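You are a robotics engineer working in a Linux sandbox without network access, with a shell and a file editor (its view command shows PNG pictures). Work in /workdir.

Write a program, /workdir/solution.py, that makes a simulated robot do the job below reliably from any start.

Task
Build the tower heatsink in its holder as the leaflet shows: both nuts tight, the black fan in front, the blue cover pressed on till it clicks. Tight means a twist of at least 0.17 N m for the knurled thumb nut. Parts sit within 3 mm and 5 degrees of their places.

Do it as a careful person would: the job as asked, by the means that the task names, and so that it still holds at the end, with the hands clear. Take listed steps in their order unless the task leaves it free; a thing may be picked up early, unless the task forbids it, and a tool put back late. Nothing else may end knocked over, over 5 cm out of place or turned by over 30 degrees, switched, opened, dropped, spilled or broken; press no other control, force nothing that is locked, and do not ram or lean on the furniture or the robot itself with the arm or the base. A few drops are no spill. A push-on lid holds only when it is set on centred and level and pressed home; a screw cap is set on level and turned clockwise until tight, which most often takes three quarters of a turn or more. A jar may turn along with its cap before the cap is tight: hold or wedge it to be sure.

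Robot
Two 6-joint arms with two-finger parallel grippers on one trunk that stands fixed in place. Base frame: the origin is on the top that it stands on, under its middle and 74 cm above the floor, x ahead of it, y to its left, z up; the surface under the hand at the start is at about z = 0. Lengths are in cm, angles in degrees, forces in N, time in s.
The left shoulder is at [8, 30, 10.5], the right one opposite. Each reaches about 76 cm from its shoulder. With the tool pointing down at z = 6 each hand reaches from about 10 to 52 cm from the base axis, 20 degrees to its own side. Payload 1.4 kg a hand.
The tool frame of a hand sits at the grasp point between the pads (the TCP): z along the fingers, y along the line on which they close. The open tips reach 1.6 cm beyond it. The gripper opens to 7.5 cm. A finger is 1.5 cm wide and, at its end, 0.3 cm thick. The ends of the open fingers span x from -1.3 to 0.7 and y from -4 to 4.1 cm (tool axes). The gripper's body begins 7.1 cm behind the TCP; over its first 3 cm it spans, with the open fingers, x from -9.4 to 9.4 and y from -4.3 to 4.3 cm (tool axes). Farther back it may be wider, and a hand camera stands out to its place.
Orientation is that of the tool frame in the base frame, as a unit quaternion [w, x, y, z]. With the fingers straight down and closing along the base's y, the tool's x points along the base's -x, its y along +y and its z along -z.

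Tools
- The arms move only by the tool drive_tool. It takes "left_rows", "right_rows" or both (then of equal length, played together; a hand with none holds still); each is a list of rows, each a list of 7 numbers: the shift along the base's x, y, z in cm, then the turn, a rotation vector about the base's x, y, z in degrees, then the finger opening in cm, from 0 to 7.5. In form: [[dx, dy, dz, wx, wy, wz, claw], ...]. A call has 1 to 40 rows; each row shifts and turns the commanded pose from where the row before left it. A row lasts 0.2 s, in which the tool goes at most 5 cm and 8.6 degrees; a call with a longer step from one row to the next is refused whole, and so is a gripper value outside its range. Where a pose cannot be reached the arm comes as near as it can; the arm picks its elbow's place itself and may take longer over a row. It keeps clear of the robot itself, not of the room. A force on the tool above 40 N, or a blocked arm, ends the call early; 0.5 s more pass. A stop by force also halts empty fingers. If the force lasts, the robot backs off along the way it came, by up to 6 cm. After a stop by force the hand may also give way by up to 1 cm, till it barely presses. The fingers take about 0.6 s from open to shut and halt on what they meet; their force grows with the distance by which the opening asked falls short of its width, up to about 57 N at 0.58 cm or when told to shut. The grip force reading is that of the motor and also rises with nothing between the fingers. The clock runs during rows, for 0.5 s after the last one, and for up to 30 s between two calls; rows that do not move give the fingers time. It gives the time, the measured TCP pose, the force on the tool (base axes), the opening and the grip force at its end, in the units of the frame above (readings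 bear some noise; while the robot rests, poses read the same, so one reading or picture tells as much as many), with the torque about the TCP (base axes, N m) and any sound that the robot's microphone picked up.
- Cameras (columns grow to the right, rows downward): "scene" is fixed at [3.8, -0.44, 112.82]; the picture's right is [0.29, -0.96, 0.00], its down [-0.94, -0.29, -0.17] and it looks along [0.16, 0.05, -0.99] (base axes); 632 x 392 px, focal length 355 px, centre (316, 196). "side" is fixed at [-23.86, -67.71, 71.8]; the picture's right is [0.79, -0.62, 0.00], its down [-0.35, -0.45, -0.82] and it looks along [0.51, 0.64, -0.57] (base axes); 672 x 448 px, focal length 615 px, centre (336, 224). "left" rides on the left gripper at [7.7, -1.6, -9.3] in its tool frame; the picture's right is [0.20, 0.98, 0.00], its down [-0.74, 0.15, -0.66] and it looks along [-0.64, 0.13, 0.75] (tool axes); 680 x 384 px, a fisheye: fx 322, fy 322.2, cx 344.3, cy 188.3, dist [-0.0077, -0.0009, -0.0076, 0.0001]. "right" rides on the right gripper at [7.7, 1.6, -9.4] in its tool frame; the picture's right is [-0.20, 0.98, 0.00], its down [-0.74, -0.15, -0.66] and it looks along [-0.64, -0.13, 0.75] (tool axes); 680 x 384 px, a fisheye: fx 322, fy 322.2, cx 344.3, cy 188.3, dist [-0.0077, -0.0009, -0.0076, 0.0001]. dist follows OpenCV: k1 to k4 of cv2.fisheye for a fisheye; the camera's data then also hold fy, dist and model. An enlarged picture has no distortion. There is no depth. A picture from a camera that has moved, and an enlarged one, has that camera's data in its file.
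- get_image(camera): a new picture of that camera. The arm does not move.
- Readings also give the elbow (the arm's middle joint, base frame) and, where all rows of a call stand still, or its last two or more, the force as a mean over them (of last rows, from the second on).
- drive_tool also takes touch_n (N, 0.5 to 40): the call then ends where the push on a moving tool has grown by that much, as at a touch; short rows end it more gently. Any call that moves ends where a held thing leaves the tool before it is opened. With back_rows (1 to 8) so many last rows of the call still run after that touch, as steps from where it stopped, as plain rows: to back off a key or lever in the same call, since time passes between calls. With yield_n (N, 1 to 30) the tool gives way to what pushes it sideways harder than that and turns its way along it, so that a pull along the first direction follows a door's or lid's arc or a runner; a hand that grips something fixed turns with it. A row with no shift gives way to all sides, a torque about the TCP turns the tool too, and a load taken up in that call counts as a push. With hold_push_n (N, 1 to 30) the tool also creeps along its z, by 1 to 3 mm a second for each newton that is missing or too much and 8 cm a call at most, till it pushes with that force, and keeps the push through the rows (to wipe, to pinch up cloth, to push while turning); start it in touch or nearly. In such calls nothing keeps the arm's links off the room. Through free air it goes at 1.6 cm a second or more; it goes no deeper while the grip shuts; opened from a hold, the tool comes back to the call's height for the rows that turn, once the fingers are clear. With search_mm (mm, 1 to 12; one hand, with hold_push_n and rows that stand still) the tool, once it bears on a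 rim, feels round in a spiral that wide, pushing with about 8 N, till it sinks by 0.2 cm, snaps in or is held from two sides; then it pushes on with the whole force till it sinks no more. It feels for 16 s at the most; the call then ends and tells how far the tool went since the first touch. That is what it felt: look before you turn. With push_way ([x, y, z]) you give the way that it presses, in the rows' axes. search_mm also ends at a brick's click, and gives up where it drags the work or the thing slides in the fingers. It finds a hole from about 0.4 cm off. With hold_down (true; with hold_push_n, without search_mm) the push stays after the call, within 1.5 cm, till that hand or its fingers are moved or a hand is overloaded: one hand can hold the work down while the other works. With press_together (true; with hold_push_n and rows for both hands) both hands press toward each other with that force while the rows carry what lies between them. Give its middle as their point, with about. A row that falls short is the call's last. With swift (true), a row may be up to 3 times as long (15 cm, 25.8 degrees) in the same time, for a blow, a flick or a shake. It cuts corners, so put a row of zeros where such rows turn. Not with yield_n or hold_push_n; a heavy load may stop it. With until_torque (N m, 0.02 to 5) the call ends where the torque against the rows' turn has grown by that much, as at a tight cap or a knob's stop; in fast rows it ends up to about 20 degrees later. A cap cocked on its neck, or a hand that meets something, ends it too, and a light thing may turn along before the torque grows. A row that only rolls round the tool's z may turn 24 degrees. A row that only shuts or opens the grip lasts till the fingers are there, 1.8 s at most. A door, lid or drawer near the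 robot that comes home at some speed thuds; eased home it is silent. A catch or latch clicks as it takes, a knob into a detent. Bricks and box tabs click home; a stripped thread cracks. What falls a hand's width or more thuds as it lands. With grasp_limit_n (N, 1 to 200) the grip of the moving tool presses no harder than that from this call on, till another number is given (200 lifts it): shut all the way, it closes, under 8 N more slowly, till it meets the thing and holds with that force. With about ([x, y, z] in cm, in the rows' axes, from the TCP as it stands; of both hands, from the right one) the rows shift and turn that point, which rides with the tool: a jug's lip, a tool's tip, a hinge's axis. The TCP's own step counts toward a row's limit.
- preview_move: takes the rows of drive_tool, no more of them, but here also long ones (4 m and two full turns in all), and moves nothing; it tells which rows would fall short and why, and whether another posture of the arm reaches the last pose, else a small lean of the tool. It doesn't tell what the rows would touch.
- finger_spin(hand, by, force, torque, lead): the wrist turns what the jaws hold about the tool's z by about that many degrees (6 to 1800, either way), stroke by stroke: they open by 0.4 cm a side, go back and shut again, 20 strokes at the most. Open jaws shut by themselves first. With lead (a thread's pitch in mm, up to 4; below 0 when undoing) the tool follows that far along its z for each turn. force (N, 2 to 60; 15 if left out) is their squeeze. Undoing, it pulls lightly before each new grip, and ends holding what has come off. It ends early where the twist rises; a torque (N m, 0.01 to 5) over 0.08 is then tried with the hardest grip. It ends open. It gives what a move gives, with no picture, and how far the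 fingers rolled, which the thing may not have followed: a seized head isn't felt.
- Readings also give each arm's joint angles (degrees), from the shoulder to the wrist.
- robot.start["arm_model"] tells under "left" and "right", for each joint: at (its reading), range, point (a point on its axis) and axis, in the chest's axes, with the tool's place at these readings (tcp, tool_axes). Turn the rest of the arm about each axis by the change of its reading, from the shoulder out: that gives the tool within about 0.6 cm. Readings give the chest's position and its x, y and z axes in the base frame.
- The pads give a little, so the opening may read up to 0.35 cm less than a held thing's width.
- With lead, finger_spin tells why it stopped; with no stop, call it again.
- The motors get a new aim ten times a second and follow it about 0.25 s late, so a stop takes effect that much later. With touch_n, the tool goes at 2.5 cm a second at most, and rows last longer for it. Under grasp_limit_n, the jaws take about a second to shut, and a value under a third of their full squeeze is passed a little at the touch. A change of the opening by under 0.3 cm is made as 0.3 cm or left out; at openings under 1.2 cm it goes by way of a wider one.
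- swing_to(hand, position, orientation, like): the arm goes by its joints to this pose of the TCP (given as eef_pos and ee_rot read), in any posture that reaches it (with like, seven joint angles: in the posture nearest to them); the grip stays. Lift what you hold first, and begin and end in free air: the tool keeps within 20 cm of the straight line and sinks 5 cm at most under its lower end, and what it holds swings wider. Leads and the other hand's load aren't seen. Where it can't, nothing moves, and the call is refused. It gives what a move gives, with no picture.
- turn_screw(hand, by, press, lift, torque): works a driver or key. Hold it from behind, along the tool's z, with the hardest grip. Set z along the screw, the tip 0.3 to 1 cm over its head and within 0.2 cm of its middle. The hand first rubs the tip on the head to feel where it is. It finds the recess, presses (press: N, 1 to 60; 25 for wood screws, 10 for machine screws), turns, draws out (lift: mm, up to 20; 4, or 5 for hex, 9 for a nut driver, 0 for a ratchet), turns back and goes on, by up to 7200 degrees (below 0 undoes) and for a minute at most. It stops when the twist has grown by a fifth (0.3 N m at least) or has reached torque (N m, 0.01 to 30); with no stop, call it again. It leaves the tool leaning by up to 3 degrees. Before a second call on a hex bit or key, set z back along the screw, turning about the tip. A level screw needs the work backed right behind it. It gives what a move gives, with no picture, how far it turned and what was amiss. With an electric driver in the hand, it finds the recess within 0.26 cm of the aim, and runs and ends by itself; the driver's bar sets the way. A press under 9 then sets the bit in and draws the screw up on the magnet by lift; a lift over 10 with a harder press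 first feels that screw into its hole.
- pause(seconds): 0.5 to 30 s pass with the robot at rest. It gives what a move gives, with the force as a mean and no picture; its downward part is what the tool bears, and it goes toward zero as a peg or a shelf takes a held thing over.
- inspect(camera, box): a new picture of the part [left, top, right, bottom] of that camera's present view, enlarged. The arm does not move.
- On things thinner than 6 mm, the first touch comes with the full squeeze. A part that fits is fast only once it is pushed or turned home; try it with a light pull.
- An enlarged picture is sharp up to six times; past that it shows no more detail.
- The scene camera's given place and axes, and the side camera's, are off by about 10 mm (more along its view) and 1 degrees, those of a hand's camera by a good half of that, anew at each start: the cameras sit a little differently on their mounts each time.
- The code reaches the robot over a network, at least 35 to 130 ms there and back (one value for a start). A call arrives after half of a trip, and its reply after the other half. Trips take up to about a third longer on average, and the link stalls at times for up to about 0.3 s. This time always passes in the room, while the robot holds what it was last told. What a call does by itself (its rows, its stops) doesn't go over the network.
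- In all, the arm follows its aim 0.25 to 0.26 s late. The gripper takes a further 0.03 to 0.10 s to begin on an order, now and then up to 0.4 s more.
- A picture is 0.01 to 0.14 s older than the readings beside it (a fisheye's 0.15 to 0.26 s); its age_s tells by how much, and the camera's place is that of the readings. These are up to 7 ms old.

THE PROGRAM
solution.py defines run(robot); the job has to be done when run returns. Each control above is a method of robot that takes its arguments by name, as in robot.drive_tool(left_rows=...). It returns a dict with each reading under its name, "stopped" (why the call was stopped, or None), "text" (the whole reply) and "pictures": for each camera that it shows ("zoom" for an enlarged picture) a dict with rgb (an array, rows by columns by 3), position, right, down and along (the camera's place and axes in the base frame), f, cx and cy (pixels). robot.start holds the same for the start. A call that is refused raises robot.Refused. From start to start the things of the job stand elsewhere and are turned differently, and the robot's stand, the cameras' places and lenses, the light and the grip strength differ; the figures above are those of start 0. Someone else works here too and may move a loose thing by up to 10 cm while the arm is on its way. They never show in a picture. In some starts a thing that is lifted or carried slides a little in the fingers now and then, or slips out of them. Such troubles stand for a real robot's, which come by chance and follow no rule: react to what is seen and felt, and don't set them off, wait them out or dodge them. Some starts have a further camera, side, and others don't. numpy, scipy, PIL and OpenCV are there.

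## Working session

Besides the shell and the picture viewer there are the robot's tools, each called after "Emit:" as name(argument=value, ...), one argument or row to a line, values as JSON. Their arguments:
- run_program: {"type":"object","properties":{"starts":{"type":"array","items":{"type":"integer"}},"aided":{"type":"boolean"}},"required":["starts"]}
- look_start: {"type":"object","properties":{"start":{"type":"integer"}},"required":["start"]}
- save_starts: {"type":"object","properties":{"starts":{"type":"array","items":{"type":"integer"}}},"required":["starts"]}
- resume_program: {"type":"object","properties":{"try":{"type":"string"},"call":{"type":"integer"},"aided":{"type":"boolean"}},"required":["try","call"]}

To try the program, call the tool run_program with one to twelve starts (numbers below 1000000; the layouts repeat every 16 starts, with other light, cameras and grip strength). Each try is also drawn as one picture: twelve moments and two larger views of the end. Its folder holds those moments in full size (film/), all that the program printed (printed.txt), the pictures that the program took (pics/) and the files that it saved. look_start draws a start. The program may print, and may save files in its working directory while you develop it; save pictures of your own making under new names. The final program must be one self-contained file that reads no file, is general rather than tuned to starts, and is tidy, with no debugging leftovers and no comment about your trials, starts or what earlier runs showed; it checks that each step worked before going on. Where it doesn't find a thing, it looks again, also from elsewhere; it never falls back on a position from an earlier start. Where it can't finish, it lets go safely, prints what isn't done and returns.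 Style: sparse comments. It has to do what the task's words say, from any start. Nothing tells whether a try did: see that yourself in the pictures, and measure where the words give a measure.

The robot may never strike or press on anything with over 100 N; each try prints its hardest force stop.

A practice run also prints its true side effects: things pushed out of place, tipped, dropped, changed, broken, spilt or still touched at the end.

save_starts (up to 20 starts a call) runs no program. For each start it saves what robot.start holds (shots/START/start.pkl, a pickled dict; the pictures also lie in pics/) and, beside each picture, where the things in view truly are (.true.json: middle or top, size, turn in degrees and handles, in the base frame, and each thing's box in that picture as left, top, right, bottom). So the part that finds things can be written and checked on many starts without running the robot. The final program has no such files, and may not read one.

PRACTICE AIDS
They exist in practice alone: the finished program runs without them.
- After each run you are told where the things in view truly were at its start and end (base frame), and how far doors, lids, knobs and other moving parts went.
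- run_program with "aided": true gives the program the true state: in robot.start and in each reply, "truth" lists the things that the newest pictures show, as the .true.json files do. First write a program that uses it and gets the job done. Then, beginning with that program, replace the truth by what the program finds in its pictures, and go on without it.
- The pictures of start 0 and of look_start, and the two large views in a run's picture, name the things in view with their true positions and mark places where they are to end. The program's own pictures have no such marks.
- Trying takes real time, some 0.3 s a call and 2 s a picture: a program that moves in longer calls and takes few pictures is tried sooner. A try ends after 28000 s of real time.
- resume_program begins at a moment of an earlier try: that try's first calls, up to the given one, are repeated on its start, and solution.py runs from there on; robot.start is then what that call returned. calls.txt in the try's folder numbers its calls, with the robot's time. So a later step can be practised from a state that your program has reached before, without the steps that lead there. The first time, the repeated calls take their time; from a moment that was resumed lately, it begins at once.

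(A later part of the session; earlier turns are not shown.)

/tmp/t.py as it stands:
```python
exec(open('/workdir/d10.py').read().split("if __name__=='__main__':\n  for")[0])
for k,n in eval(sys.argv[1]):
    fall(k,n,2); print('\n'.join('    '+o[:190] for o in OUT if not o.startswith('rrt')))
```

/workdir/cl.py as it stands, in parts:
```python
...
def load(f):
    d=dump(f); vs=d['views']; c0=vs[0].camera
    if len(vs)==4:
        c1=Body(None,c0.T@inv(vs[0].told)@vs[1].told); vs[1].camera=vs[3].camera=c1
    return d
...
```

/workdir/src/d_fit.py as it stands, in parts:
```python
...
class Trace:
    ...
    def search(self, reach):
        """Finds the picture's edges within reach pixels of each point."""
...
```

```bash
cd /workdir && cat src/f_arm.py; cat dev/t.py; cat build.sh; cat sum.sh; cat sum2.sh
```

```text
# ---------------------------------------------------------------- an arm

class Trouble(Exception):
    """A step can't go on as planned."""


class Dropped(Trouble):
    """The held part has left the fingers."""


class Lost(Exception):
    """There is no use in trying again."""


# How far an arm may be off its readings: joint zeros, sag, foot, tool, and a part that holds only nearby.
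ERRORS = np.r_[2, 1.5, 1.5, 3, 3, 3, 0.7, 0.7, 0.7, 2.5, 2.5, 0.15, 0.5, 0.7, 1.5,
               0.1, 0.1, 0.1, 0.15, 0.15, 0.15, 0.06, 0.06, 0.06, 0.15, 0.15, 0.15]
NEARBY = slice(21, 27)
MOUNT = (0.45, 0.45, 0.9, 0.4, 0.4, 0.4)
JITTER = spread((0.03, 0.03, 0.03, 0.1, 0.1, 0.1))
OPEN, ROOM = 7.5, 3.0
FOLDED, SWEEP = np.array([-10, 100, 76]), np.array([1.5, 1.5, 1, 0.6, 0.5, 0.4])


class Arm:
    """Moves a hand in the room's frame, and learns from its camera how the readings differ from the truth."""

    def __init__(self, robot, side, obstacles, stand):
        self.robot, self.side, self.obstacles, self.stand = robot, side, obstacles, stand
        self.chain = Chain(robot.start, side)
        self.errors, self.doubt = np.zeros(len(ERRORS)), np.diag(ERRORS ** 2)
        self.claw, self.other, self.snapped = OPEN, None, False
        self.held = self.grasp = self.grip = self.first_grip = None
        self.take_in(robot.start)
        self.learnt_at = self.aim = self.q
        self.mount = inv(self.read) @ View(robot.start["pictures"][side]).told

    def take_in(self, reply):
        w, *v = reply[self.side + "_ee_rot"]
        self.read = pose(reply[self.side + "_eef_pos"], Rotation.from_quat([*v, w]).as_rotvec(degrees=True))
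        self.q = self.chain.solve(self.read[None], np.array(reply[self.side + "_joint angles"])[JOINTS])[0][0]
        self.opening = reply[self.side + "_opening"]
        self.torque = np.array(reply[self.side + "_ft_torque"])
        self.force = np.array(reply.get(self.side + "_mean force", reply[self.side + "_wrist_force"]))  # dev

    # -------- the model

    def model(self, q):
        """True tool poses for motor angles, their slopes against the errors, and the joints' places."""
        T, points, axes = self.chain.forward(np.add(q, self.errors[:6]))
        n, tcp, R = len(T), T[:, None, :3, 3], T[:, :3, :3]
        joints = np.concatenate([np.radians(np.cross(axes, tcp - points)), axes], 2).swapaxes(1, 2)
        weight = (np.cross(carry(T, [(-3, 0, -9)]) - points, -Z) * axes).sum(2) / [1, 30, 30, 15, 1, 1]
        foot, tool = np.tile(np.eye(6), (n, 1, 1)), np.zeros((n, 6, 6))
        foot[:, :3, 3:] = np.radians(np.cross(np.eye(3), tcp - points[:, :1])).swapaxes(1, 2)
        tool[:, :3, :3] = tool[:, 3:, 3:] = R
        slopes = np.concatenate([joints, (joints * weight[:, None])[:, :, 1:4], foot, tool,
                                 np.broadcast_to(np.eye(6), (n, 6, 6))], 2)
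        return nudge(T, slopes[:, :, 6:] @ self.errors[6:]), slopes, points + self.errors[9:12]

    @property
    def T(self):
        return self.model(self.q)[0][0]

    @property
    def load(self):
        return self.T @ self.grip

    def solve(self, T, seed=None):
        """Motor angles for true poses, and the degrees they keep from their limits (below 0: out of reach)."""
        T = np.reshape(T, (-1, 4, 4))
        q = self.chain.guess(T) if seed is None else np.broadcast_to(seed, (len(T), 6))
        for _ in range(3):
            rest = self.model(q)[1][:, :, 6:] @ self.errors[6:]
            q, reached = self.chain.solve(nudge(T, -rest), q + self.errors[:6])
            q = q - self.errors[:6]
        return q, np.where(reached, self.chain.room(q), -99)

    # -------- the camera

    def fit_mount(self):
        """Finds where the camera truly sits, from the fingers at two openings."""
        camera, shots = Body(None, self.mount, spread(MOUNT, self.mount)), []
        for opening in (OPEN, 2.5):
            self.jaws(opening)
            view = View(self.robot.get_image(camera=self.side)["pictures"][self.side], camera)
            shots.append(([view], Body(make_fingers(round(self.opening, 2)), np.eye(4))))
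        self.jaws(OPEN)
        share = fit_widely(*shots[0], camera, reach=0.5)
        camera.expect(camera.T, camera.rest + spread((0.05, 0.05, 0.05, 0.1, 0.1, 0.1)))
        fit(*shots[1][:1], [shots[1][1]], 0.15)
        if min(share, agreement(*shots[1])) < 0.55:
            return False
        self.mount = camera.T
        return True

    def camera(self):
        fade = np.exp(-norm(self.q - self.learnt_at) / 40)
        self.learnt_at = self.q
        self.errors[NEARBY] *= fade
        self.doubt[NEARBY] *= fade
        self.doubt[:, NEARBY] *= fade
        self.doubt[NEARBY, NEARBY] += np.diag(ERRORS[NEARBY] ** 2) * (1 - fade ** 2)
        (T,), (slopes,), _ = self.model(self.q)
        A = lever(T[:3, :3] @ self.mount[:3, 3])
        self.slopes = A @ slopes
        return Body(None, T @ self.mount, self.slopes @ self.doubt @ self.slopes.T + A @ JITTER @ A.T)

    def learn(self, camera):
        gain = self.doubt @ self.slopes.T @ np.linalg.inv(camera.doubt)
        self.errors += gain @ gap(camera.T, camera.prior)
        self.doubt -= gain @ (camera.doubt - camera.rest) @ gain.T

    def look(self):
        view = View(self.robot.get_image(camera=self.side)["pictures"][self.side])
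        view.camera, view.screens = self.camera(), [(make_fingers(round(self.opening, 1)), inv(self.mount))]
        return [view]

    def zoom(self, views, points):
        """Adds an enlarged view of the points."""
        wide = views[0]
        u = np.clip(wide.project(points), 0, wide.size)
        half = np.clip(np.ptp(u, axis=0).max() / 2 + 12, 70, wide.size[1] / 2)
        middle = np.clip((u.min(0) + u.max(0)) / 2, half, wide.size - half)
        box = [int(v) for v in (*(middle - half), *(middle + half))]
        views.append(View(self.robot.inspect(camera=self.side, box=box)["pictures"]["zoom"], wide.camera))
        views[-1].screens = wide.screens

    # -------- keeping clear

    def balls(self, q, opening=None):
        T, _, points = self.model(q)
        balls = hand_balls(round(self.opening if opening is None else opening, 1), round(self.mount[1, 3], 1))
        if self.held:
            balls = np.vstack([balls, carry(self.grip, self.held.shape.skin) @ np.eye(3, 4)])
        links = [points[:, k] + share * (points[:, k + 1] - points[:, k])
                 for k, shares in ((3, (1,)), (2, (1, 0.75, 0.5, 0.25)), (1, (1, 0.75, 0.5))) for share in shares]
        radii = np.r_[balls[:, 3], 4.5, 4.5, 5, 6, 6, 5, 5, 5]
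        return np.concatenate([carry(T, balls[:, :3]), np.stack(links, 1)], 1), radii

    def outline(self):
        (T,), _, (points,) = self.model(self.q)
        shape = Shape(2.0)
        for a, b in itertools.pairwise([*points[1:4], points[5], *carry(T, [(-3, 0, -10), (11, 0, -11)])]):
            shape.rod(a, b, 3.5)
        shape.rod(*carry(T, [(-4, 0, -12), (-2, 0, -1)]), 6)
        along = unit(points[3] - points[2])
        shape.rod(points[2] - 4 * along, points[2] + 9 * along, 6)
        return shape.done()

    def clearance(self, q, opening=None, spare=(), other=True):
        """For each posture, the distance of the arm and its load from all else, up to 3 cm."""
        P, radii = self.balls(q, opening)
        gaps = [norm(P[:, :-8] - P[:, k, None]) - radii[:-8] - radii[k] for k in (-3, -2, -1)]
        P, radii = P[:, :-2], radii[:-2]
        gaps += [body.gaps(P, radii) for body in self.obstacles() if body is not self.held and body not in spare]
        if other:
            (centres,), sizes = self.other.balls(self.other.q)
            keep = (sizes > 0) | (np.arange(len(sizes)) % 6 == 0)
            gaps += [norm(P - centre) - radii - size - 1 for centre, size in zip(centres[keep], sizes[keep])
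                     if norm(P[:, 0] - centre).min() < 25 or size > 4]
        return np.minimum(np.min([g.min(1) for g in gaps], 0), 3)

    def allows(self, q, opening):
        """Asks the robot whether it would go to a posture; it refuses those that come too near to itself."""
        row = [*gap(self.chain.forward(q)[0][0], self.read).round(3).tolist(), float(opening)]
        return "no clear posture" not in self.robot.preview_move(**{self.side + "_rows": [row]})["text"]

    def between(self, a, b, pace):
        """Postures from a to b, at most pace cm and twice as many degrees apart."""
        steps = np.diff(self.chain.forward(np.linspace(a, b, 9))[0], axis=0)
        length = max(norm(steps[:, :3, 3]).max(), np.degrees(norm(steps[:, :3, :3]).max()) / 2)
        return np.linspace(a, b, int(8 * length / pace) + 2)[1:]

    def way_out(self, q):
        """A posture near q that has more room, on a way that is no tighter than q itself."""
        T, start = self.model(q)[0][0], self.clearance(q)[0]
        if start > 1.8:
            return q
        ways = unit([-T[:3, 2], *(way for way in lattice((-1, 1), (-1, 1), (0, 2), 3) if way.any())])
        far, room = self.solve([pose(9 * way) @ T for way in ways], q)
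        postures = np.linspace(q, np.where(room[:, None] > -99, far, q), 19, axis=1)
        clear = self.clearance(postures.reshape(-1, 6)).reshape(len(ways), -1)
        clear = np.minimum(clear, self.chain.room(postures) + start)
        dip = np.minimum(np.minimum.accumulate(clear, 1) - min(start, 1.0), 0)
        merit = np.minimum(clear, 2.3) + 6 * dip - 0.03 * np.arange(19)
        return postures.reshape(-1, 6)[merit.argmax()]

    def route(self, start, goal, margin=2.2):
        """Postures on a free way between two others; near its ends the way may be as tight as they are."""
        places, slack = self.model([start, goal])[0], self.clearance([start, goal])

        def blocked(q):
            away = np.stack([gap(self.model(q)[0], T) for T in places], 1)
            need = 0.75 * slack - 0.1 + 0.1 * margin * (norm(away[..., :3]) + norm(away[..., 3:]) / 6)
            return (self.clearance(q) < np.minimum(need.min(1), margin)).any()

        def free(a, b):
            q = self.between(a, b, 1.2)
            return not any(blocked(q[k::4]) for k in range(min(len(q), 4)))

        def fold(q, share=1.0):
            return q + share * np.r_[0, FOLDED - q[1:4], 0, 0]

        def nearest(tree, q):
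            return min(tree, key=lambda path: norm((path[-1] - q) * SWEEP))

        def straighten(path):
            k = next(k for k in range(len(path) - 1, 0, -1) if k == 1 or free(path[0], path[k]))
            return [path[k]] + (straighten(path[k:]) if k + 1 < len(path) else [])

        if free(start, goal):
            return [goal]
        for stop in (fold(q, k) for k in (0.1, 0.2, 0.4, 0.7) for q in ((start + goal) / 2, start, goal)):
            if free(stop, goal) and free(start, stop):
                return [stop, goal]
        trees, chance = ([[start]], [[goal]]), np.random.default_rng(0)
        for k, order in itertools.product(range(100), SIDES):
            here, there = trees[::order]
            target = fold(here[0][0], chance.random()) + chance.normal(size=6) * 20
            path = nearest(here, target)
            aside = path[-1] + unit(target - path[-1]) * chance.uniform(5, 20) * (k > 0)
            for stop in (aside, fold(aside, 0.3), fold(aside)):
                if self.chain.room(stop) < min(ROOM, self.chain.room(path[-1])) or not free(path[-1], stop):
                    break
                path, rest = [*path, stop], nearest(there, stop)
                here.append(path)
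                if free(stop, rest[-1]):
                    note('rrt', k, margin)
                    return straighten((path + rest[::-1])[::order])
        if margin > 0.7:
            return self.route(start, goal, margin / 1.8)
        raise Trouble(f"the {self.side} arm finds no free way")

    # -------- moving

    def drive(self, steps, claws=None, **options):
        """Plays steps of the commanded pose; tells why they were stopped, if they were."""
        parts = np.maximum(norm(steps[:, :3]) / 4.9, norm(steps[:, 3:]) / 8.5).astype(int) + 1
        rows = np.c_[steps / parts[:, None], np.broadcast_to(self.claw if claws is None else claws, len(steps))]
        rows = np.repeat(rows, parts, 0).tolist()
        for k in range(0, len(rows), 40):
            reply = self.robot.drive_tool(**{self.side + "_rows": rows[k:k + 40]}, **options)
            self.claw = rows[k:k + 40][-1][6]
            self.snapped |= "snap" in str(reply.get("heard"))
            self.take_in(reply)
            if self.held and self.opening < max(self.grasp.width - 1, 0.12):
                self.aim = self.q
                raise Dropped(f"the {self.held.name} slipped out of the fingers")
            if reply["stopped"] or "out of reach" in reply["text"]:
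                return reply["stopped"] or "out of reach"
        return None

    def follow(self, q, claws=None, **options):
        T = self.chain.forward(np.vstack([self.aim, q, q[-1], q[-1]]))[0]
        claws = None if claws is None else np.r_[claws, claws[-1], claws[-1]]
        stopped = self.drive(gap(T[1:], T[:-1]).round(6), claws, **options)
        self.aim = self.q if stopped else q[-1]
        return stopped

    def travel(self, stops):
        """Moves through postures, the slower the tighter it is."""
        q = np.vstack([self.between(a, b, 0.5) for a, b in zip([self.aim, *stops], stops)])
        clear = minimum_filter1d(self.clearance(q), 7)
        clock = np.cumsum(0.5 / np.clip(1.3 * clear, 0.6, 2.5 if self.held else 3.8))
        ticks = np.linspace(0, clock[-1], int(clock[-1]) + 2)[1:]
        if self.follow(np.transpose([np.interp(ticks, clock, angles) for angles in q.T])):
            raise Trouble(f"the {self.side} arm met something on its way")
        if abs(self.aim - self.q).max() > 3:
            self.jaws(self.claw)

    def swing(self, goal):
        direct = self.between(self.q, goal, 0.5)
        if len(direct) < 30 and self.clearance(direct).min() > min(*self.clearance([self.q, goal]), 1.5) - 0.1:
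            return self.travel([goal])
        leave, enter = self.way_out(self.q), self.way_out(goal)
        stops = [leave, *self.route(leave, enter)]
        if self.clearance(goal)[0] > 1.0:
            return self.travel([*stops, goal])
        self.travel(stops)
        self.settle(self.model(enter)[0][0], 0.2, 2)
        return self.travel([goal])

    def go(self, T, within=0.15):
        (q,), (room,) = self.solve(T)
        if room < -1:
            raise Trouble(f"the {self.side} arm can't reach its goal")
        note('goal', self.clearance(q, spare=[self.stand], other=False)[0])
        if self.clearance(q, spare=[self.stand], other=False)[0] < -0.6:
            raise Trouble(f"the {self.side} arm has no room at its goal")
        self.swing(q)
        self.settle(T, within)
        if norm(gap(T, self.T)[:3]) > within + 0.7:
            self.aim = self.q
            self.line(raised(self.T @ pose(-Z), 2))
            raise Trouble(f"the {self.side} arm is held up")

    def line(self, T, pace=1.0, **options):
        now = self.model(self.aim)[0][0]
        way = gap(T, now)
        count = int(max(norm(way[:3]), norm(way[3:]) / 3) / pace) + 1
        q, room = self.solve(nudge(now, np.linspace(0, way, count + 1)[1:]), self.q)
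        if room.min() < -5:
            raise Trouble(f"the {self.side} arm can't reach its goal")
        return self.follow(q, **options)

    def settle(self, T, within=0.1, tries=5):
        """The arm comes to rest a little off its aim, by chance, so small misses are mended only in part."""
        if norm(gap(T, self.model(self.aim)[0][0])) > 0.03:
            self.line(T)
        before = np.inf
        for _ in range(tries):
            miss = gap(T, self.T) * [1, 1, 0.6, 0.12, 0.12, 0.12]
            size = max(norm(miss[:3]), norm(miss[3:]))
            if size < within or size > max(0.8 * before, 0.22):
                return
            before = size
            self.aim = self.aim + np.clip(2.5 * size, 0.4, 0.9) * (self.q - self.aim)
            self.line(T)

    def alight(self, T, within=0.1):
        """Brings the load to T from above; the joints' friction then stays as it is on the way further down."""
        before = np.inf
        for k in range(4):
            if k:
                self.aim = self.aim + 0.7 * (self.q - self.aim)
            self.line(raised(T, 0.5) @ inv(self.grip), 0.3)
            self.line(T @ inv(self.grip), 0.2)
            size = norm(gap(T, self.load)[:3] * [1, 1, 0.6])
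            if size < within or size > max(0.8 * before, 0.22):
                return
            before = size

    def jaws(self, opening, **options):
        self.drive(np.zeros((2, 6)), opening, **options)
#!/bin/sh
cd /workdir; cat src/[a-y]_*.py dev/draw.py dev/base.py "$@" > solution.py; python3 -m py_compile solution.py
#!/bin/sh
# sum.sh RUNNO : one block per start
cd /workdir; for r in runs/$1_*; do echo "== $r $(cat $r/printed.txt | tail -3 | cut -c1-150) | $(grep CHECKPOINT $r/log.txt | grep step | sed 's/.*t=\([0-9]*\).*/\1/' | tr '\n' ' ')"; grep -E "^[0-9]+ +(TROUBLE|STOP|HEARD|SLID|slipped|find|GAVE${2:+|$2})" $r/log.txt | sed 's/np.float64//g; s/array//g; s/\(\.[0-9][0-9]\)[0-9]*/\1/g; s/  */ /g; s/\b0\./\./g; s/stopped in row [0-9]* //; s/: the force on the tool passed its limit at//; s/(the readings.*//' | cut -c1-70 | tr '\n' ';' | cut -c1-${W:-900}; echo; done
#!/bin/sh
# compact summary of drop tests
cd /workdir; for r in runs/$1_*; do echo "== $r $(cat $r/printed.txt | cut -c1-100 | tr '\n' ';')"; grep -E "^[0-9]+ +(TROUBLE|STOP|slipped|find|GAVE|relay|chosen|REFIX)" $r/log.txt | grep -v "left the tool\|find [a-z ]*$" | sed 's/np.float64//g; s/array//g; s/\(relay [a-z ]* [0-9.]* [0-9]\) .*/\1/; s/chosen \([0-9]\) .*\[(\([0-9.]*\)).*/=\1:\2/; s/TROUBLE test drop/\nDROP/; s/slipped at//; s/find [a-z ]*/f/; s/\([0-9]\.[0-9][0-9]\)[0-9]*/\1/g; s/\([1-9][0-9]*\)\.[0-9]*/\1/g; s/[][(),]//g; s/  */ /g; s/\b0\./\./g; s/stopped in row [0-9]* //; s/the readings.*//; s/TROUBLE no hand can take/NOHAND/; s/TROUBLE shove \([-0-9.]* [a-z]*\).*/SHOVE \1/; s/TROUBLE the \(.*\) slipped out.*/SLIP \1/; s/relay [a-z ]* \(left\|right\)/r \1/' | cut -c1-60 | sed 's/^[0-9]* \([=fr0-9 -]\)/\1/' | uniq | tr '\n' ';' | sed 's/;*\([0-9]*\) ;DROP/\n \1 DROP/g'; echo; done
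```

```bash
cd /workdir && ls runs/067_start3/dbg | sed -n 1,200p | tr '\n' ' ' | cut -c1-1500; echo; grep -nE "^(14[5-9]|15[0-9]|16[0-9]|17[0-9]|18[0-9]|19[0-9]) " runs/067_start3/log.txt | cut -c1-220 | head -50; cat vw.py
```

```text
0018_fix.jpg 0018_fix.pkl 0020_fix.jpg 0020_fix.pkl 0022_fix.jpg 0022_fix.pkl 0024_fix.jpg 0024_fix.pkl 0026_fix.jpg 0026_fix.pkl 0034_fix.jpg 0034_fix.pkl 0036_fix.jpg 0036_fix.pkl 0038_fix.jpg 0038_fix.pkl 0040_fix.jpg 0040_fix.pkl 0042_fix.jpg 0042_fix.pkl 0047_study.jpg 0047_study.pkl 0049_study.jpg 0049_study.pkl 0054_grip.jpg 0054_grip.pkl 0058_fix.jpg 0058_fix.pkl 0058_grip.jpg 0058_grip.pkl 0063_fix.jpg 0063_fix.pkl 0063_grip.jpg 0063_grip.pkl 0075_seated.jpg 0075_seated.pkl 0078_study.jpg 0078_study.pkl 0081_study.jpg 0081_study.pkl 0087_grip.jpg 0087_grip.pkl 0089_grip.jpg 0089_grip.pkl 0095_fix.jpg 0095_fix.pkl 0095_grip.jpg 0095_grip.pkl 0109_seated.jpg 0109_seated.pkl 0112_study.jpg 0112_study.pkl 0115_study.jpg 0115_study.pkl 0120_grip.jpg 0120_grip.pkl 0122_grip.jpg 0122_grip.pkl 0126_fix.jpg 0126_fix.pkl 0126_grip.jpg 0126_grip.pkl 0138_seated.jpg 0138_seated.pkl 0141_study.jpg 0141_study.pkl 0143_study.jpg 0143_study.pkl 0149_grip.jpg 0149_grip.pkl 0173_examine.jpg 0173_examine.pkl 0180_examine.jpg 0180_examine.pkl 0186_examine.jpg 0186_examine.pkl 0227_examine.jpg 0227_examine.pkl 0234_examine.jpg 0234_examine.pkl 0240_examine.jpg 0240_examine.pkl 0281_examine.jpg 0281_examine.pkl 0288_examine.jpg 0288_examine.pkl 0294_examine.jpg 0294_examine.pkl 0335_examine.jpg 0335_examine.pkl 0342_examine.jpg 0342_examine.pkl 0348_examine.jpg 0348_examine.pkl 0389_examine.jpg 0389_examine.pkl 0396_examine.jpg 0396_examine.pkl 0402_examine.jpg 0402_examine.pkl 0443_exami

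73:146 grasp miss [-0.05  0.12 -0.12  0.29  0.08 -0.06]
74:147 width 6.50 6.59
75:149 grip pipe 0.66 [ 0.03  0.04  0.09 -0.38 -0.8  -0.42] 0.67 [ 0.02  0.04  0.12 -0.71 -0.88 -0.77]
76:149 CHECKPOINT held4 t=263 real=278 cpu=49 rss=304
77:149 goal 2.46
78:150 HEARD thud
79:150 STOP stopped in row 11 (left hand): the held thing left the tool; the commanded pose is now the measured one
80:150 TROUBLE the pipe slipped out of the fingers
81:152 slipped at [34.45  0.8  10.51]
82:159 find pipe
83:167 find pipe (0.0, array([28.5, -9.7]))
84:173 examine pipe 90:0.00 90:0.00 89:0.00 90:0.00 90:0.00 89:0.00 89:0.00 89:0.00
85:173 examine pipe 90:0.53 89:0.53 89:0.48 89:0.47 84:0.46 90:0.39 74:0.38 90:0.38
86:173 fine 0.53 [np.float64(0.5263260788218014), np.float64(0.3076854218383878)] 89.69
87:173 chosen 0 [ 75.38  58.46 -59.47] [np.float64(0.42)] TRUE [0.  0.  7.6] yaw -90.0 tilt 0 | mine [-4.52  1.64  1.16] 13.8 89.7
88:173 find pipe (0.0, array([36.3,  4.1]))
89:180 examine pipe 89:0.22 89:0.21 86:0.18 89:0.13 89:0.10 89:0.05 89:0.04 90:0.02
90:180 examine pipe 89:0.23 49:0.22 89:0.22 90:0.22 89:0.22 49:0.21 89:0.21 89:0.20
91:180 find pipe (0.0, array([36.3,  4.1]))
92:186 examine pipe 90:0.22 90:0.20 86:0.20 84:0.19 90:0.15 90:0.13 89:0.05 89:0.03
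93:186 examine pipe 49:0.24 90:0.23 90:0.22 90:0.20 59:0.20 86:0.20 90:0.20 45:0.20
94:189 find pipe
95:191 find pipe
96:193 find pipe
97:195 find pipe
98:198 find pipe
import sys,glob,cv2,numpy as np
R=sorted(glob.glob('/workdir/runs/*'))[-1]
args=sys.argv[1:]
if args[0].startswith("r="): R=sorted(glob.glob("/workdir/runs/%s*"%args.pop(0)[2:]))[0]
W=1300
if args[0].startswith('w='): W=int(args.pop(0)[2:])
ims=[cv2.imread(sorted(glob.glob(R+'/dbg/*'+a+'*jpg') or glob.glob(R+'/pics/*'+a+'*png') or glob.glob(R+'/'+a))[0]) for a in args]
rows=[];row=[]
for i in ims:
    if row and sum(k.shape[1] for k in row)+i.shape[1]>1400: rows.append(row); row=[]
    row.append(i)
rows.append(row)
rows=[np.hstack([np.pad(i,((0,max(k.shape[0] for k in r)-i.shape[0]),(0,0),(0,0))) for i in r]) for r in rows]
w=max(r.shape[1] for r in rows); o=np.vstack([np.pad(r,((0,0),(0,w-r.shape[1]),(0,0))) for r in rows])
k=min(1,W/w); cv2.imwrite('/workdir/v/a.png',cv2.resize(o,None,fx=k,fy=k,interpolation=cv2.INTER_AREA))
```

```bash
cd /workdir && cat src/c_parts.py | sed -n 1,140p; cat dev/base.py
```

```text
# ---------------------------------------------------------------- the parts
# Each has its origin under its middle and the holder's axes when in place: x from front to back, z up.

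SIDES = (-1, 1)
PLATE, COMB_TOP, PITCH, STUD_X, LEG_Y = 0.8, 4.8, 1.5, 4.2, 2.9
PIPE_R, PIPE_H, RACK_PLATE, RACK_PITCH = 0.395, 12.5, 0.7, 4.0
PACK_H, NUT_H, NUT_R, STUD_H, FAN_X = 2.0, 1.25, 1.08, 3.1, 3.34
TIP = 1.4


def make_holder():
    s = Shape()
    s.box((-7.5, 7.5), (-7, 7), (0.1, PLATE), (0.12, 0.12))
    s.outline([(-7.2, -3, PLATE), (-6.1, -3, PLATE), (-6.1, 3, PLATE), (-7.2, 3, PLATE)], weight=1.5)
    bevel = (0.23, 0.23)
    for i in SIDES:
        for j in SIDES:
            s.circle((i * 6.8, j * 6.3, PLATE + 0.17), 0.335)
            for a, b in ((0.42, 1.08), (1.92, 2.575)):
                s.box((j * a, j * b), (i * 2.195, i * 3.34), (PLATE, COMB_TOP), bevel, weight=0.5)
        s.box((-2.575, 2.575), (i * 3.34, i * 4), (PLATE, COMB_TOP), bevel, weight=0.5)
        s.box((i * 5.23, i * 5.79), (-1.1, 1.1), (PLATE, 1.37), (0.21, 0.21), weight=0.5)
        s.box((-2, 2), (i * 1.835, i * 2.4), (PLATE, 1.2), (0.21, 0.21), weight=0.3)
    return s.done()


def make_rack():
    s = Shape()
    s.box((-6, 6), (-5.1, 5.1), (0, RACK_PLATE), (0.12, 0.12))
    for i in SIDES:
        for j in SIDES:
            s.circle((i * 5.3, j * 4.4, RACK_PLATE + 0.17), 0.335, weight=2)
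            for x in (-RACK_PITCH, 0, RACK_PITCH):
                s.box((x + j * 0.45, x + j * 1.05), (i * 2.2, i * 3.34), (RACK_PLATE, 4.7), (0.23, 0.23), weight=0)
        s.box((-5.05, 5.05), (i * 3.34, i * 4), (RACK_PLATE, 4.7), (0.23, 0.23), weight=0.2)
    return s.done()


def make_base():
    s = Shape(0.15)
    s.box((-2.6, 2.6), (-1.79, 1.79), (0, 0.5))
    for i in SIDES:
        s.box((i * 2.6, i * 5.18), (-1.19, 1.19), (0, 0.39))
        for a, b in ((0.425, 1.075), (1.925, 2.6)):
            s.box((i * a, i * b), (-1.79, 1.79), (0.5, 1.1), (0.17, 0.17), weight=0.5)
        s.rod((i * STUD_X, 0, 0.39), (i * STUD_X, 0, 1.37), 0.69, ends=(False, True))
        s.rod((i * STUD_X, 0, 1.37), (i * STUD_X, 0, STUD_H - 0.17), 0.245, weight=1.5)
        s.rod((i * STUD_X, 0, STUD_H - 0.17), (i * STUD_X, 0, STUD_H), 0.245, 0.15, ends=(False, True))
    return s.done()


def make_pipe():
    s = Shape()
    for i in SIDES:
        s.rod((0, i * LEG_Y, PIPE_R + 1), (0, i * LEG_Y, PIPE_H - 1), PIPE_R)
        s.rod((0, i * LEG_Y, PIPE_H - 1), (0, i * LEG_Y, PIPE_H), PIPE_R, 0.1, weight=3)
        arc = [(0, i * (LEG_Y - 1 + np.sin(t)), PIPE_R + 1 - np.cos(t)) for t in np.linspace(0, np.pi / 2, 4)]
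        for a, b in zip(arc, arc[1:]):
            s.rod(a, b, PIPE_R)
    s.rod((0, 1 - LEG_Y, PIPE_R), (0, LEG_Y - 1, PIPE_R), PIPE_R)
    return s.done()


def make_bar():
    s = Shape(0.15)
    s.box((-5.3, 5.3), (-1.4, 1.4), (0, 0.8), corner=0.4)
    s.box((-2.2, 2.2), (-1.32, 1.32), (0.8, 1.8), weight=0.4)
    for i in SIDES:
        s.circle((i * STUD_X, 0, 0.8), 0.29, weight=2)
    return s.done()


def make_nut():
    s = Shape(0.08)
    s.rod((0, 0, 0.25), (0, 0, NUT_H), NUT_R, ends=(True, True))
    s.rod((0, 0, 0), (0, 0, 0.25), 0.8, ends=(True, False))
    s.circle((0, 0, NUT_H), 0.28, weight=2)
    return s.done()


def make_pack():
    s = Shape(0.15)
    s.box((-2.6, 2.6), (-3.85, 3.85), (0, PACK_H), weight=0)
    end = [(2.6, 4.2), (2.14, 4.2), (2.14, 3.85), (1.66, 3.85), (1.66, 4.2)]
    end = [(-x, y) for x, y in end] + end[::-1]
    for i in SIDES:
        for x in ((-2.6, -2.14), (-1.66, 1.66), (2.14, 2.6)):
            s.box(x, (i * 3.85, i * 4.2), (0, PACK_H), weight=0)
        for x in (-PITCH, 0, PITCH):
            s.circle((x, i * LEG_Y, PACK_H), 0.412, weight=1.5)
        for j in SIDES:
            s.line((i * 2.6, j * 4.2, 0), (i * 2.6, j * 4.2, PACK_H), i * X, j * Y, 0.5)
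    ring = np.array([(i * x, i * y) for i in SIDES for x, y in end])
    for a, b in zip(ring, np.roll(ring, -1, 0)):
        out = unit([a[1] - b[1], b[0] - a[0], 0])
        s.line((*a, PACK_H), (*b, PACK_H), Z, out)
        if norm(a - b) > 1:
            s.line((*a, 0), (*b, 0), -Z, out, 0.4)
    return s.done()


def make_fan():
    s = Shape()
    bevels = [(0, i, j, 3.6 + 7.96 * (j > 0)) for i in SIDES for j in SIDES]
    faces = [(-1, 0, 0, 1.81), (1, 0, 0, 0.7), (0, -1, 0, 3.96), (0, 1, 0, 3.96), (0, 0, -1, 0), (0, 0, 1, 7.96)]
    s.solid(faces + bevels)
    for i, x in zip(SIDES, (-1.81, 0.7)):
        s.box((-0.15, 1.8), (i * 4.24, i * 4.48), (0, 8))
        s.box((-0.15, 0.7), (i * 3.96, i * 4.24), (0, 7.96), weight=0)
        s.box((0.7, 1.82), (i * 3.74, i * 4.45), (8, 8.25))
        s.box((1.26, 1.62), (i * 3.9, i * 4.24), (0.06, 8), weight=0.5)
        s.circle((x, 0, 3.98), 3.675, i * X, weight=0.6)
        for y, z in itertools.product((-3.42, 3.42), repeat=2):
            s.circle((x, y, 3.98 + z), 0.225, i * X, weight=1.5)
    return s.done()


def make_lugs():
    """The two small lugs that tell a fan's top from its bottom."""
    s = Shape(0.1)
    for i in SIDES:
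        s.box((0.7, 1.82), (i * 3.74, i * 4.45), (8, 8.25))
    s.done()
    s.lines = s.lines[s.lines[:, 2] > 8.05]
    return s


def make_cover():
    s = Shape(0.15)
    s.box((-2.4, 2.4), (-3.59, 3.59), (0, 1.08), corner=0.22)
    s.box((-2.3, 2.3), (-3.5, 3.5), (1.08, 1.165), weight=0)
    s.box((-2.39, 2.39), (-3.59, 3.59), (1.165, 1.4), (0.05, 0.05), corner=0.15)
    return s.done()


def make_leaflet():
    s = Shape(0.6)
    up, out = np.array([0.447, 0, 0.894]), np.array([-0.894, 0, 0.447])
    s.solid([(*out, 0), (*-out, 0.3), (*up, 29.7), (*-up, 0), (*Y, 21), (*-Y, 21)], 0)
    s.outline([-21 * Y, 21 * Y, 21 * Y + 29.7 * up, -21 * Y + 29.7 * up], out)

import pickle, os, time
np.set_printoptions(precision=2,suppress=True,linewidth=200)
class Spy:
    def __init__(s,r,n=0): s.r=r; s.n=n; s.start=r.start; s.Refused=r.Refused; s.truth={}; s.t=0
    def __getattr__(s,k):
        f=getattr(s.r,k)
        def g(**kw):
            s.n+=1; out=f(**kw); s.t=out.get('t',s.t)
            if out.get('truth'): s.truth=out['truth']
            if k not in('get_image','inspect','preview_move'):
                h='left' if 'left_rows' in kw or kw.get('hand')=='left' else 'right'; rows=np.array(kw.get(h+'_rows',[[0]*7]))
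                extra=[l for l in out['text'].split('\n') if any(w in l.lower() for w in('short','search','slid'))]
                if out.get('heard'): LOG.write('%d HEARD %s\n'%(s.n,out['heard'])); extra.append(out['heard'])
                if out.get('stopped') and not kw.get('touch_n') and not kw.get('until_torque'): LOG.write('%d STOP %s\n'%(s.n,out['stopped'][:150]))
                CALLS.write('%d %s t%.0f %s n%d d%s c%.2f %s -> p%s F%s M%s o%.2f g%.0f %s %s\n'%(s.n,k[:5],s.t,h[0],len(rows),rows[:,:6].sum(0),rows[-1,6],{a:b for a,b in kw.items() if 'rows' not in a} or '',np.array(out[h+'_eef_pos']),np.array(out.get(h+'_mean force',out[h+'_wrist_force'])),np.array(out[h+'_ft_torque']),out[h+'_opening'],out[h+'_finger_force'],out['stopped'] or '',extra or '')); CALLS.flush()
            return out
        return g
CALLS=open('moves.txt','w'); LOG=open('log.txt','w'); SPY=[None]; T0=time.time()
def note(*a):
    line=' '.join('%.2f'%x if isinstance(x,(float,np.floating)) else str(x) for x in a)
    LOG.write('%d %s\n'%(SPY[0].n,line)); LOG.flush(); CALLS.write('# '+line+'\n')
def snap(label,views,bodies,others=()):
    os.makedirs('dbg',exist_ok=True)
    if DUMP: pickle.dump(dict(views=[(dict(v.picture,rgb=cv2.imencode('.jpg',v.rgb,[1,96,cv2.IMWRITE_JPEG_SAMPLING_FACTOR,cv2.IMWRITE_JPEG_SAMPLING_FACTOR_444])[1]),[(nm(s),T) for s,T in v.screens]) for v in views],cam=views[0].camera.T,prior=views[0].camera.prior,doubt=views[0].camera.doubt,bodies=[(nm(b.shape),b.T) for b in bodies],others=[(nm(b.shape),b.T) for b in others],truth=SPY[0].truth),open('dbg/%04d_%s.pkl'%(SPY[0].n,label),'wb'))
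    ims=[overlay(v,bodies,1,others) for v in views]; h=max(i.shape[0] for i in ims)
    cv2.imwrite('dbg/%04d_%s.jpg'%(SPY[0].n,label),np.hstack([np.pad(i,((0,h-i.shape[0]),(0,0),(0,0))) for i in ims])[...,::-1])
class P(pickle.Pickler):
    def persistent_id(s,o):
        if isinstance(o,Spy): return 'robot'
        for k,v in SHAPES.items():
            if o is v: return k
        if isinstance(o,Kind):
            for n,ks in {**{n:[k] for n,k in KINDS.items()},**RESTS}.items():
                for i,k in enumerate(ks):
                    if k is o: return (n,i)
    def reducer_override(s,o):
        if isinstance(o,type) and o.__name__ in globals() and globals()[o.__name__] is o and o.__module__==P.__module__: return (eval,('__import__("builtins").G["%s"]'%o.__name__,))
        return NotImplemented
class U(pickle.Unpickler):
    def persistent_load(s,k): return SPY[0] if k=='robot' else (RESTS.get(k[0]) or [KINDS[k[0]]])[k[1]] if isinstance(k,tuple) else SHAPES[k]
import builtins; builtins.G=globals()
def keep(job,label):
    P(open('ck_%s.pkl'%label,'wb')).dump((SPY[0].n,job.robot.start,job)); note('CHECKPOINT',label,'t=%.0f real=%.0f cpu=%.0f rss=%d'%(SPY[0].t,time.time()-T0,time.process_time(),__import__('resource').getrusage(0).ru_maxrss/1e3))
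def restore(robot,path):
    SPY[0]=Spy(robot); n,start,job=U(open(path,'rb')).load(); SPY[0].n=n; SPY[0].start=start; return job
TRUE={'base':'copper base','pipe':'heat pipe','bar':'clamp bar','nut':'thumb nut','pack':'fin pack','cover':'top cover','black fan':'fan','white fan':'fan'}
def truly(job,body):
    """true centre/yaw/tilt of the nearest such thing, and my estimate, both from the holder"""
    tr=SPY[0].truth
    if not tr or body is None: return ''
    if isinstance(tr,dict): tr=tr.get('things',tr)
    h=job.holder.T; H=np.array([32,-5.5,0] if h[0,3]<34.7 else [37,-10.5,0])
    T=next((a.T@a.grip for a in job.arms if a.held is body),body.T); T=inv(h)@T
    c=carry(T,(body.shape.low+body.shape.high)/2)
    ts=[t for t in tr if TRUE[body.name] in t['name']]
    if not ts: return 'unseen'
    t=min(ts,key=lambda t:norm(t['centre']-H-c))
    return 'TRUE %s yaw %s tilt %s | mine %s %.1f %.1f'%(t['centre']-H,t['yaw'],t['tilt'],c,wrap(yaw_of(T)-90,180),tilt_of(T))
DUMP=True
def nm(s): return next((k for k,v in SHAPES.items() if v is s),None) or round(2*(s.lines[:,1].max(initial=0)-FINGER[-1,4]),1)
```

```bash
cd /workdir && python3 vw.py r=067_start3 0180_examine 0149_grip
```

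```text
(no output)
```

View /workdir/v/a.png

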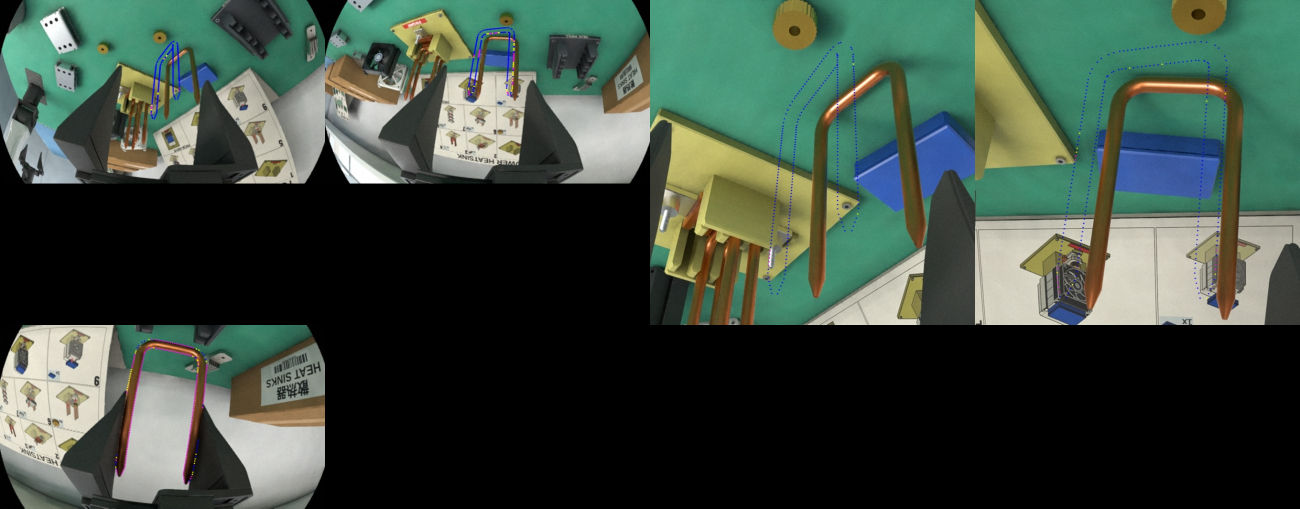

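```bash
cd /workdir && python3 - <<'E'
import pickle
d=pickle.load(open('runs/067_start3/dbg/0180_examine.pkl','rb'))
t=d['truth']
t=t.get('things',t) if isinstance(t,dict) else t
for x in t:
    if 'pipe' in x['name'] or 'cover' in x['name']: print({k:v for k,v in x.items() if k!='box'})
E
grep -h "slipped out" runs/0[4-6]*/log.txt | sed 's/^[0-9]* //' | sort | uniq -c; grep -l "pipe slipped" runs/*/log.txt; cat ex.py; cat d10.py
```

```text
{'name': 'looped heat pipe', 'centre': [38.6, -10.5, 7.6], 'size': [6.8, 0.8, 12.5], 'yaw': -90.0, 'tilt': 1, 'foot_top_z': [1.3, 13.8]}
{'name': 'looped heat pipe', 'centre': [37.0, -10.5, 7.6], 'size': [6.8, 0.8, 12.5], 'yaw': -90.0, 'tilt': 0, 'foot_top_z': [1.3, 13.8]}
{'name': 'looped heat pipe', 'centre': [38.6, 4.3, 6.2], 'size': [6.8, 0.8, 12.5], 'yaw': -101.0, 'tilt': 0, 'foot_top_z': [-0.1, 12.4]}
{'name': 'top cover', 'centre': [45.5, 1.7, 0.7], 'size': [7.2, 4.8, 1.4], 'yaw': -105.0, 'tilt': 0, 'foot_top_z': [0.0, 1.4]}
     14 TROUBLE the bar slipped out of the fingers
      2 TROUBLE the base slipped out of the fingers
     22 TROUBLE the black fan slipped out of the fingers
      7 TROUBLE the cover slipped out of the fingers
     19 TROUBLE the nut slipped out of the fingers
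     37 TROUBLE the pack slipped out of the fingers
      5 TROUBLE the pipe slipped out of the fingers
     26 TROUBLE the white fan slipped out of the fingers
runs/037_start2/log.txt
runs/037_start4/log.txt
runs/056_start2/log.txt
runs/056_start3/log.txt
runs/057_start1/log.txt
runs/057_start9/log.txt
runs/067_start3/log.txt
exec(open('/workdir/off.py').read())
import sys,time
from multiprocessing import Pool
def one(a):
    f='/workdir/runs/%s/dbg/%s_examine.pkl'%tuple(a.split('/')); d=dump(f); vs=d['views']; c0=vs[0].camera; b=d['bodies'][0]
    c1=Body(None,c0.T@inv(vs[0].told)@vs[1].told,spread((.3,.3,.3,.7,.7,.7))); vs[1].camera=vs[3].camera=c1; c0.doubt=None
    j=ck(a.split('/')[0],'step00') if glob.glob('/workdir/runs/%s/ck_step00.pkl'%a.split('/')[0]) else ck('064_start62','step00')
    n=int(a.split('/')[1]); L=[l for l in open(os.path.dirname(f)+'/../log.txt') if l.startswith('%d examine'%n)]
    if b.name=='fan': b.name='black fan' if 'black' in L[0] else 'white fan'
    b.kind=KINDS[b.name]; j.look_round=lambda body:(vs[:2],vs[2:]); j.around=lambda body:d['others']
    out=[]; G['note']=lambda *a:out.append(' '.join('%.2f'%x if isinstance(x,(float,np.floating)) else str(np.round(x,2)) if isinstance(x,list) else str(x) for x in a)); G['snap']=lambda *a:0
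    T0=b.T.copy(); t=time.time(); j.examine(b)
    return '%s %.0fs score %.2f moved %s\n   '%(a,time.time()-t,b.score,gap(b.T,T0).round(1))+'\n   '.join(out)
if __name__=='__main__':
    with Pool(2) as p:
        for r in p.imap(one,sys.argv[1:]): print(r,flush=True)
exec(open('/workdir/dry.py').read().split('if __name__')[0])
import sys,traceback
def stage(j,name):
    seats=[('base',0,PLATE,0)]+[('pipe',x,PLATE+.5,0) for x in PIPE_PLACES]+[('bar',0,BAR_Z,0),('nut',-STUD_X,NUT_Z,0),('nut',STUD_X,NUT_Z,0)]+[('pack',0,COMB_TOP+2*k,0) for k in range(4)]+[('white fan',FAN_X,COMB_TOP,180),('black fan',-FAN_X,COMB_TOP,0),('cover',0,0,0)]
    last=j.rng.choice([k for k,s in enumerate(seats) if s[0]==name])
    for n,x,z,yaw in seats[:last]:
        b=j.next_one(n); j.things.remove(b); b.expect(j.place(x,z,yaw)); j.built.append(b)
def setup(k,name,i):
    OUT.clear(); j=Dry(Rob()); rng=j.rng=np.random.default_rng(k); j.H,j.parts,j.leaf=layout(k%16); j.prepare(); stage(j,name)
    b=j.next_one(name); kind=RESTS[name][i]; p0=b.T[:2,3].copy()
    for _ in range(500):
        p=p0+(j.H-p0)*rng.uniform(-.1,1)+rng.normal(size=2)*5
        b.expect(flat(*p,0,rng.uniform(0,360))@kind.rest); b.kind=kind
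        if min(c.gaps(carry(b.T,b.shape.skin)[None],np.zeros(len(b.shape.skin))).min() for c in j.obstacles() if c not in(b,j.top,j.stand))>0.2: break
    return j,b,p
def fall(k,name,i):
    j,b,p=setup(k,name,i); t=time.time()
    arm=j.left if name in('base','pipe') else j.right; j.doing=name
    gs=BUILDING.get(name) or leaning((0,0,.38),0,(0,),2*NUT_R,3.4,2.2*Z)
    at='%s %d at %s yaw %.0f'%(name,i,(p-j.H).round(0),yaw_of(b.T@inv(b.kind.rest)))
    try: j.fetch(b,arm,gs); res='ok'
    except (Trouble,Lost) as e: res='FAIL %s'%e
    print(k,at,res,'cpu %.0f'%(time.time()-t),[' '.join(o.split()[2:5]) if o.startswith('relay') else o[:60] for o in OUT if o.startswith(('relay','shove'))],['%.1f'%min([float(o.split('/')[2].split()[1]) for o in OUT if o.startswith('TIGHT ')],default=9)],flush=True)
if __name__=='__main__':
  for name,i,ks in eval(sys.argv[1]):
    for k in ks: fall(k,name,i)
```

```bash
cd /workdir && python3 - <<'E'
import glob,re
n=0
for f in sorted(glob.glob('runs/0[56]*/moves.txt')):
    L=open(f).read().split('\n')
    for i,l in enumerate(L):
        if l.startswith('# grasp miss'):
            n+=1
            for k in range(i-1,max(i-5,0),-1):
                if "'touch_n': 12" in L[k]:
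                    if 'stopped' in L[k] or 'touch' in L[k].split('}')[1]:
                        p=lambda s:[float(x) for x in re.search(r'-> p\[([^]]*)\]',s).group(1).split()]
                        last=[x for x in L[k:i] if '-> p' in x][-1]
                        a,b=p(L[k]),p(last)
                        print(f.split('/')[1],L[k].split()[0],'went on %.2f'%sum((x-y)**2 for x,y in zip(a,b))**.5,l[2:45],[x for x in L[i:i+4] if 'width' in x])
                    break
print(n)
E
```

```text
056_start6 729 went on 1.31 grasp miss [-0.88 -1.13 -0.98 -3.24  3.05 - ['# width 0.00 2.51']
057_start1 221 went on 0.06 grasp miss [ 0.06 -0.03 -0.31  0.15 -0.49   ['# width 6.46 6.59']
057_start1 360 went on 0.68 grasp miss [ 0.04 -0.06 -0.1  -0.32 -0.1  - ['# width 3.33 2.51']
057_start1 373 went on 0.70 grasp miss [ 0.02 -0.04 -0.07 -0.05 -0.14   ['# width 3.31 2.51']
059_start1 322 went on 1.00 grasp miss [-0.06  0.08 -0.22  0.27  0.05 - ['# width 3.38 2.51']
059_start6 361 went on 0.05 grasp miss [ 0.17 -0.08 -0.09 -0.23 -0.31 - ['# width 1.96 2.16']
067_start10 664 went on 0.82 grasp miss [ 0.   -0.24 -0.68 -1.3   0.04 - ['# width 0.00 2.51']
067_start12 458 went on 0.34 grasp miss [ 0.06 -0.4  -1.27 -2.33  0.78 - ['# width 0.00 2.51']
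1006
```

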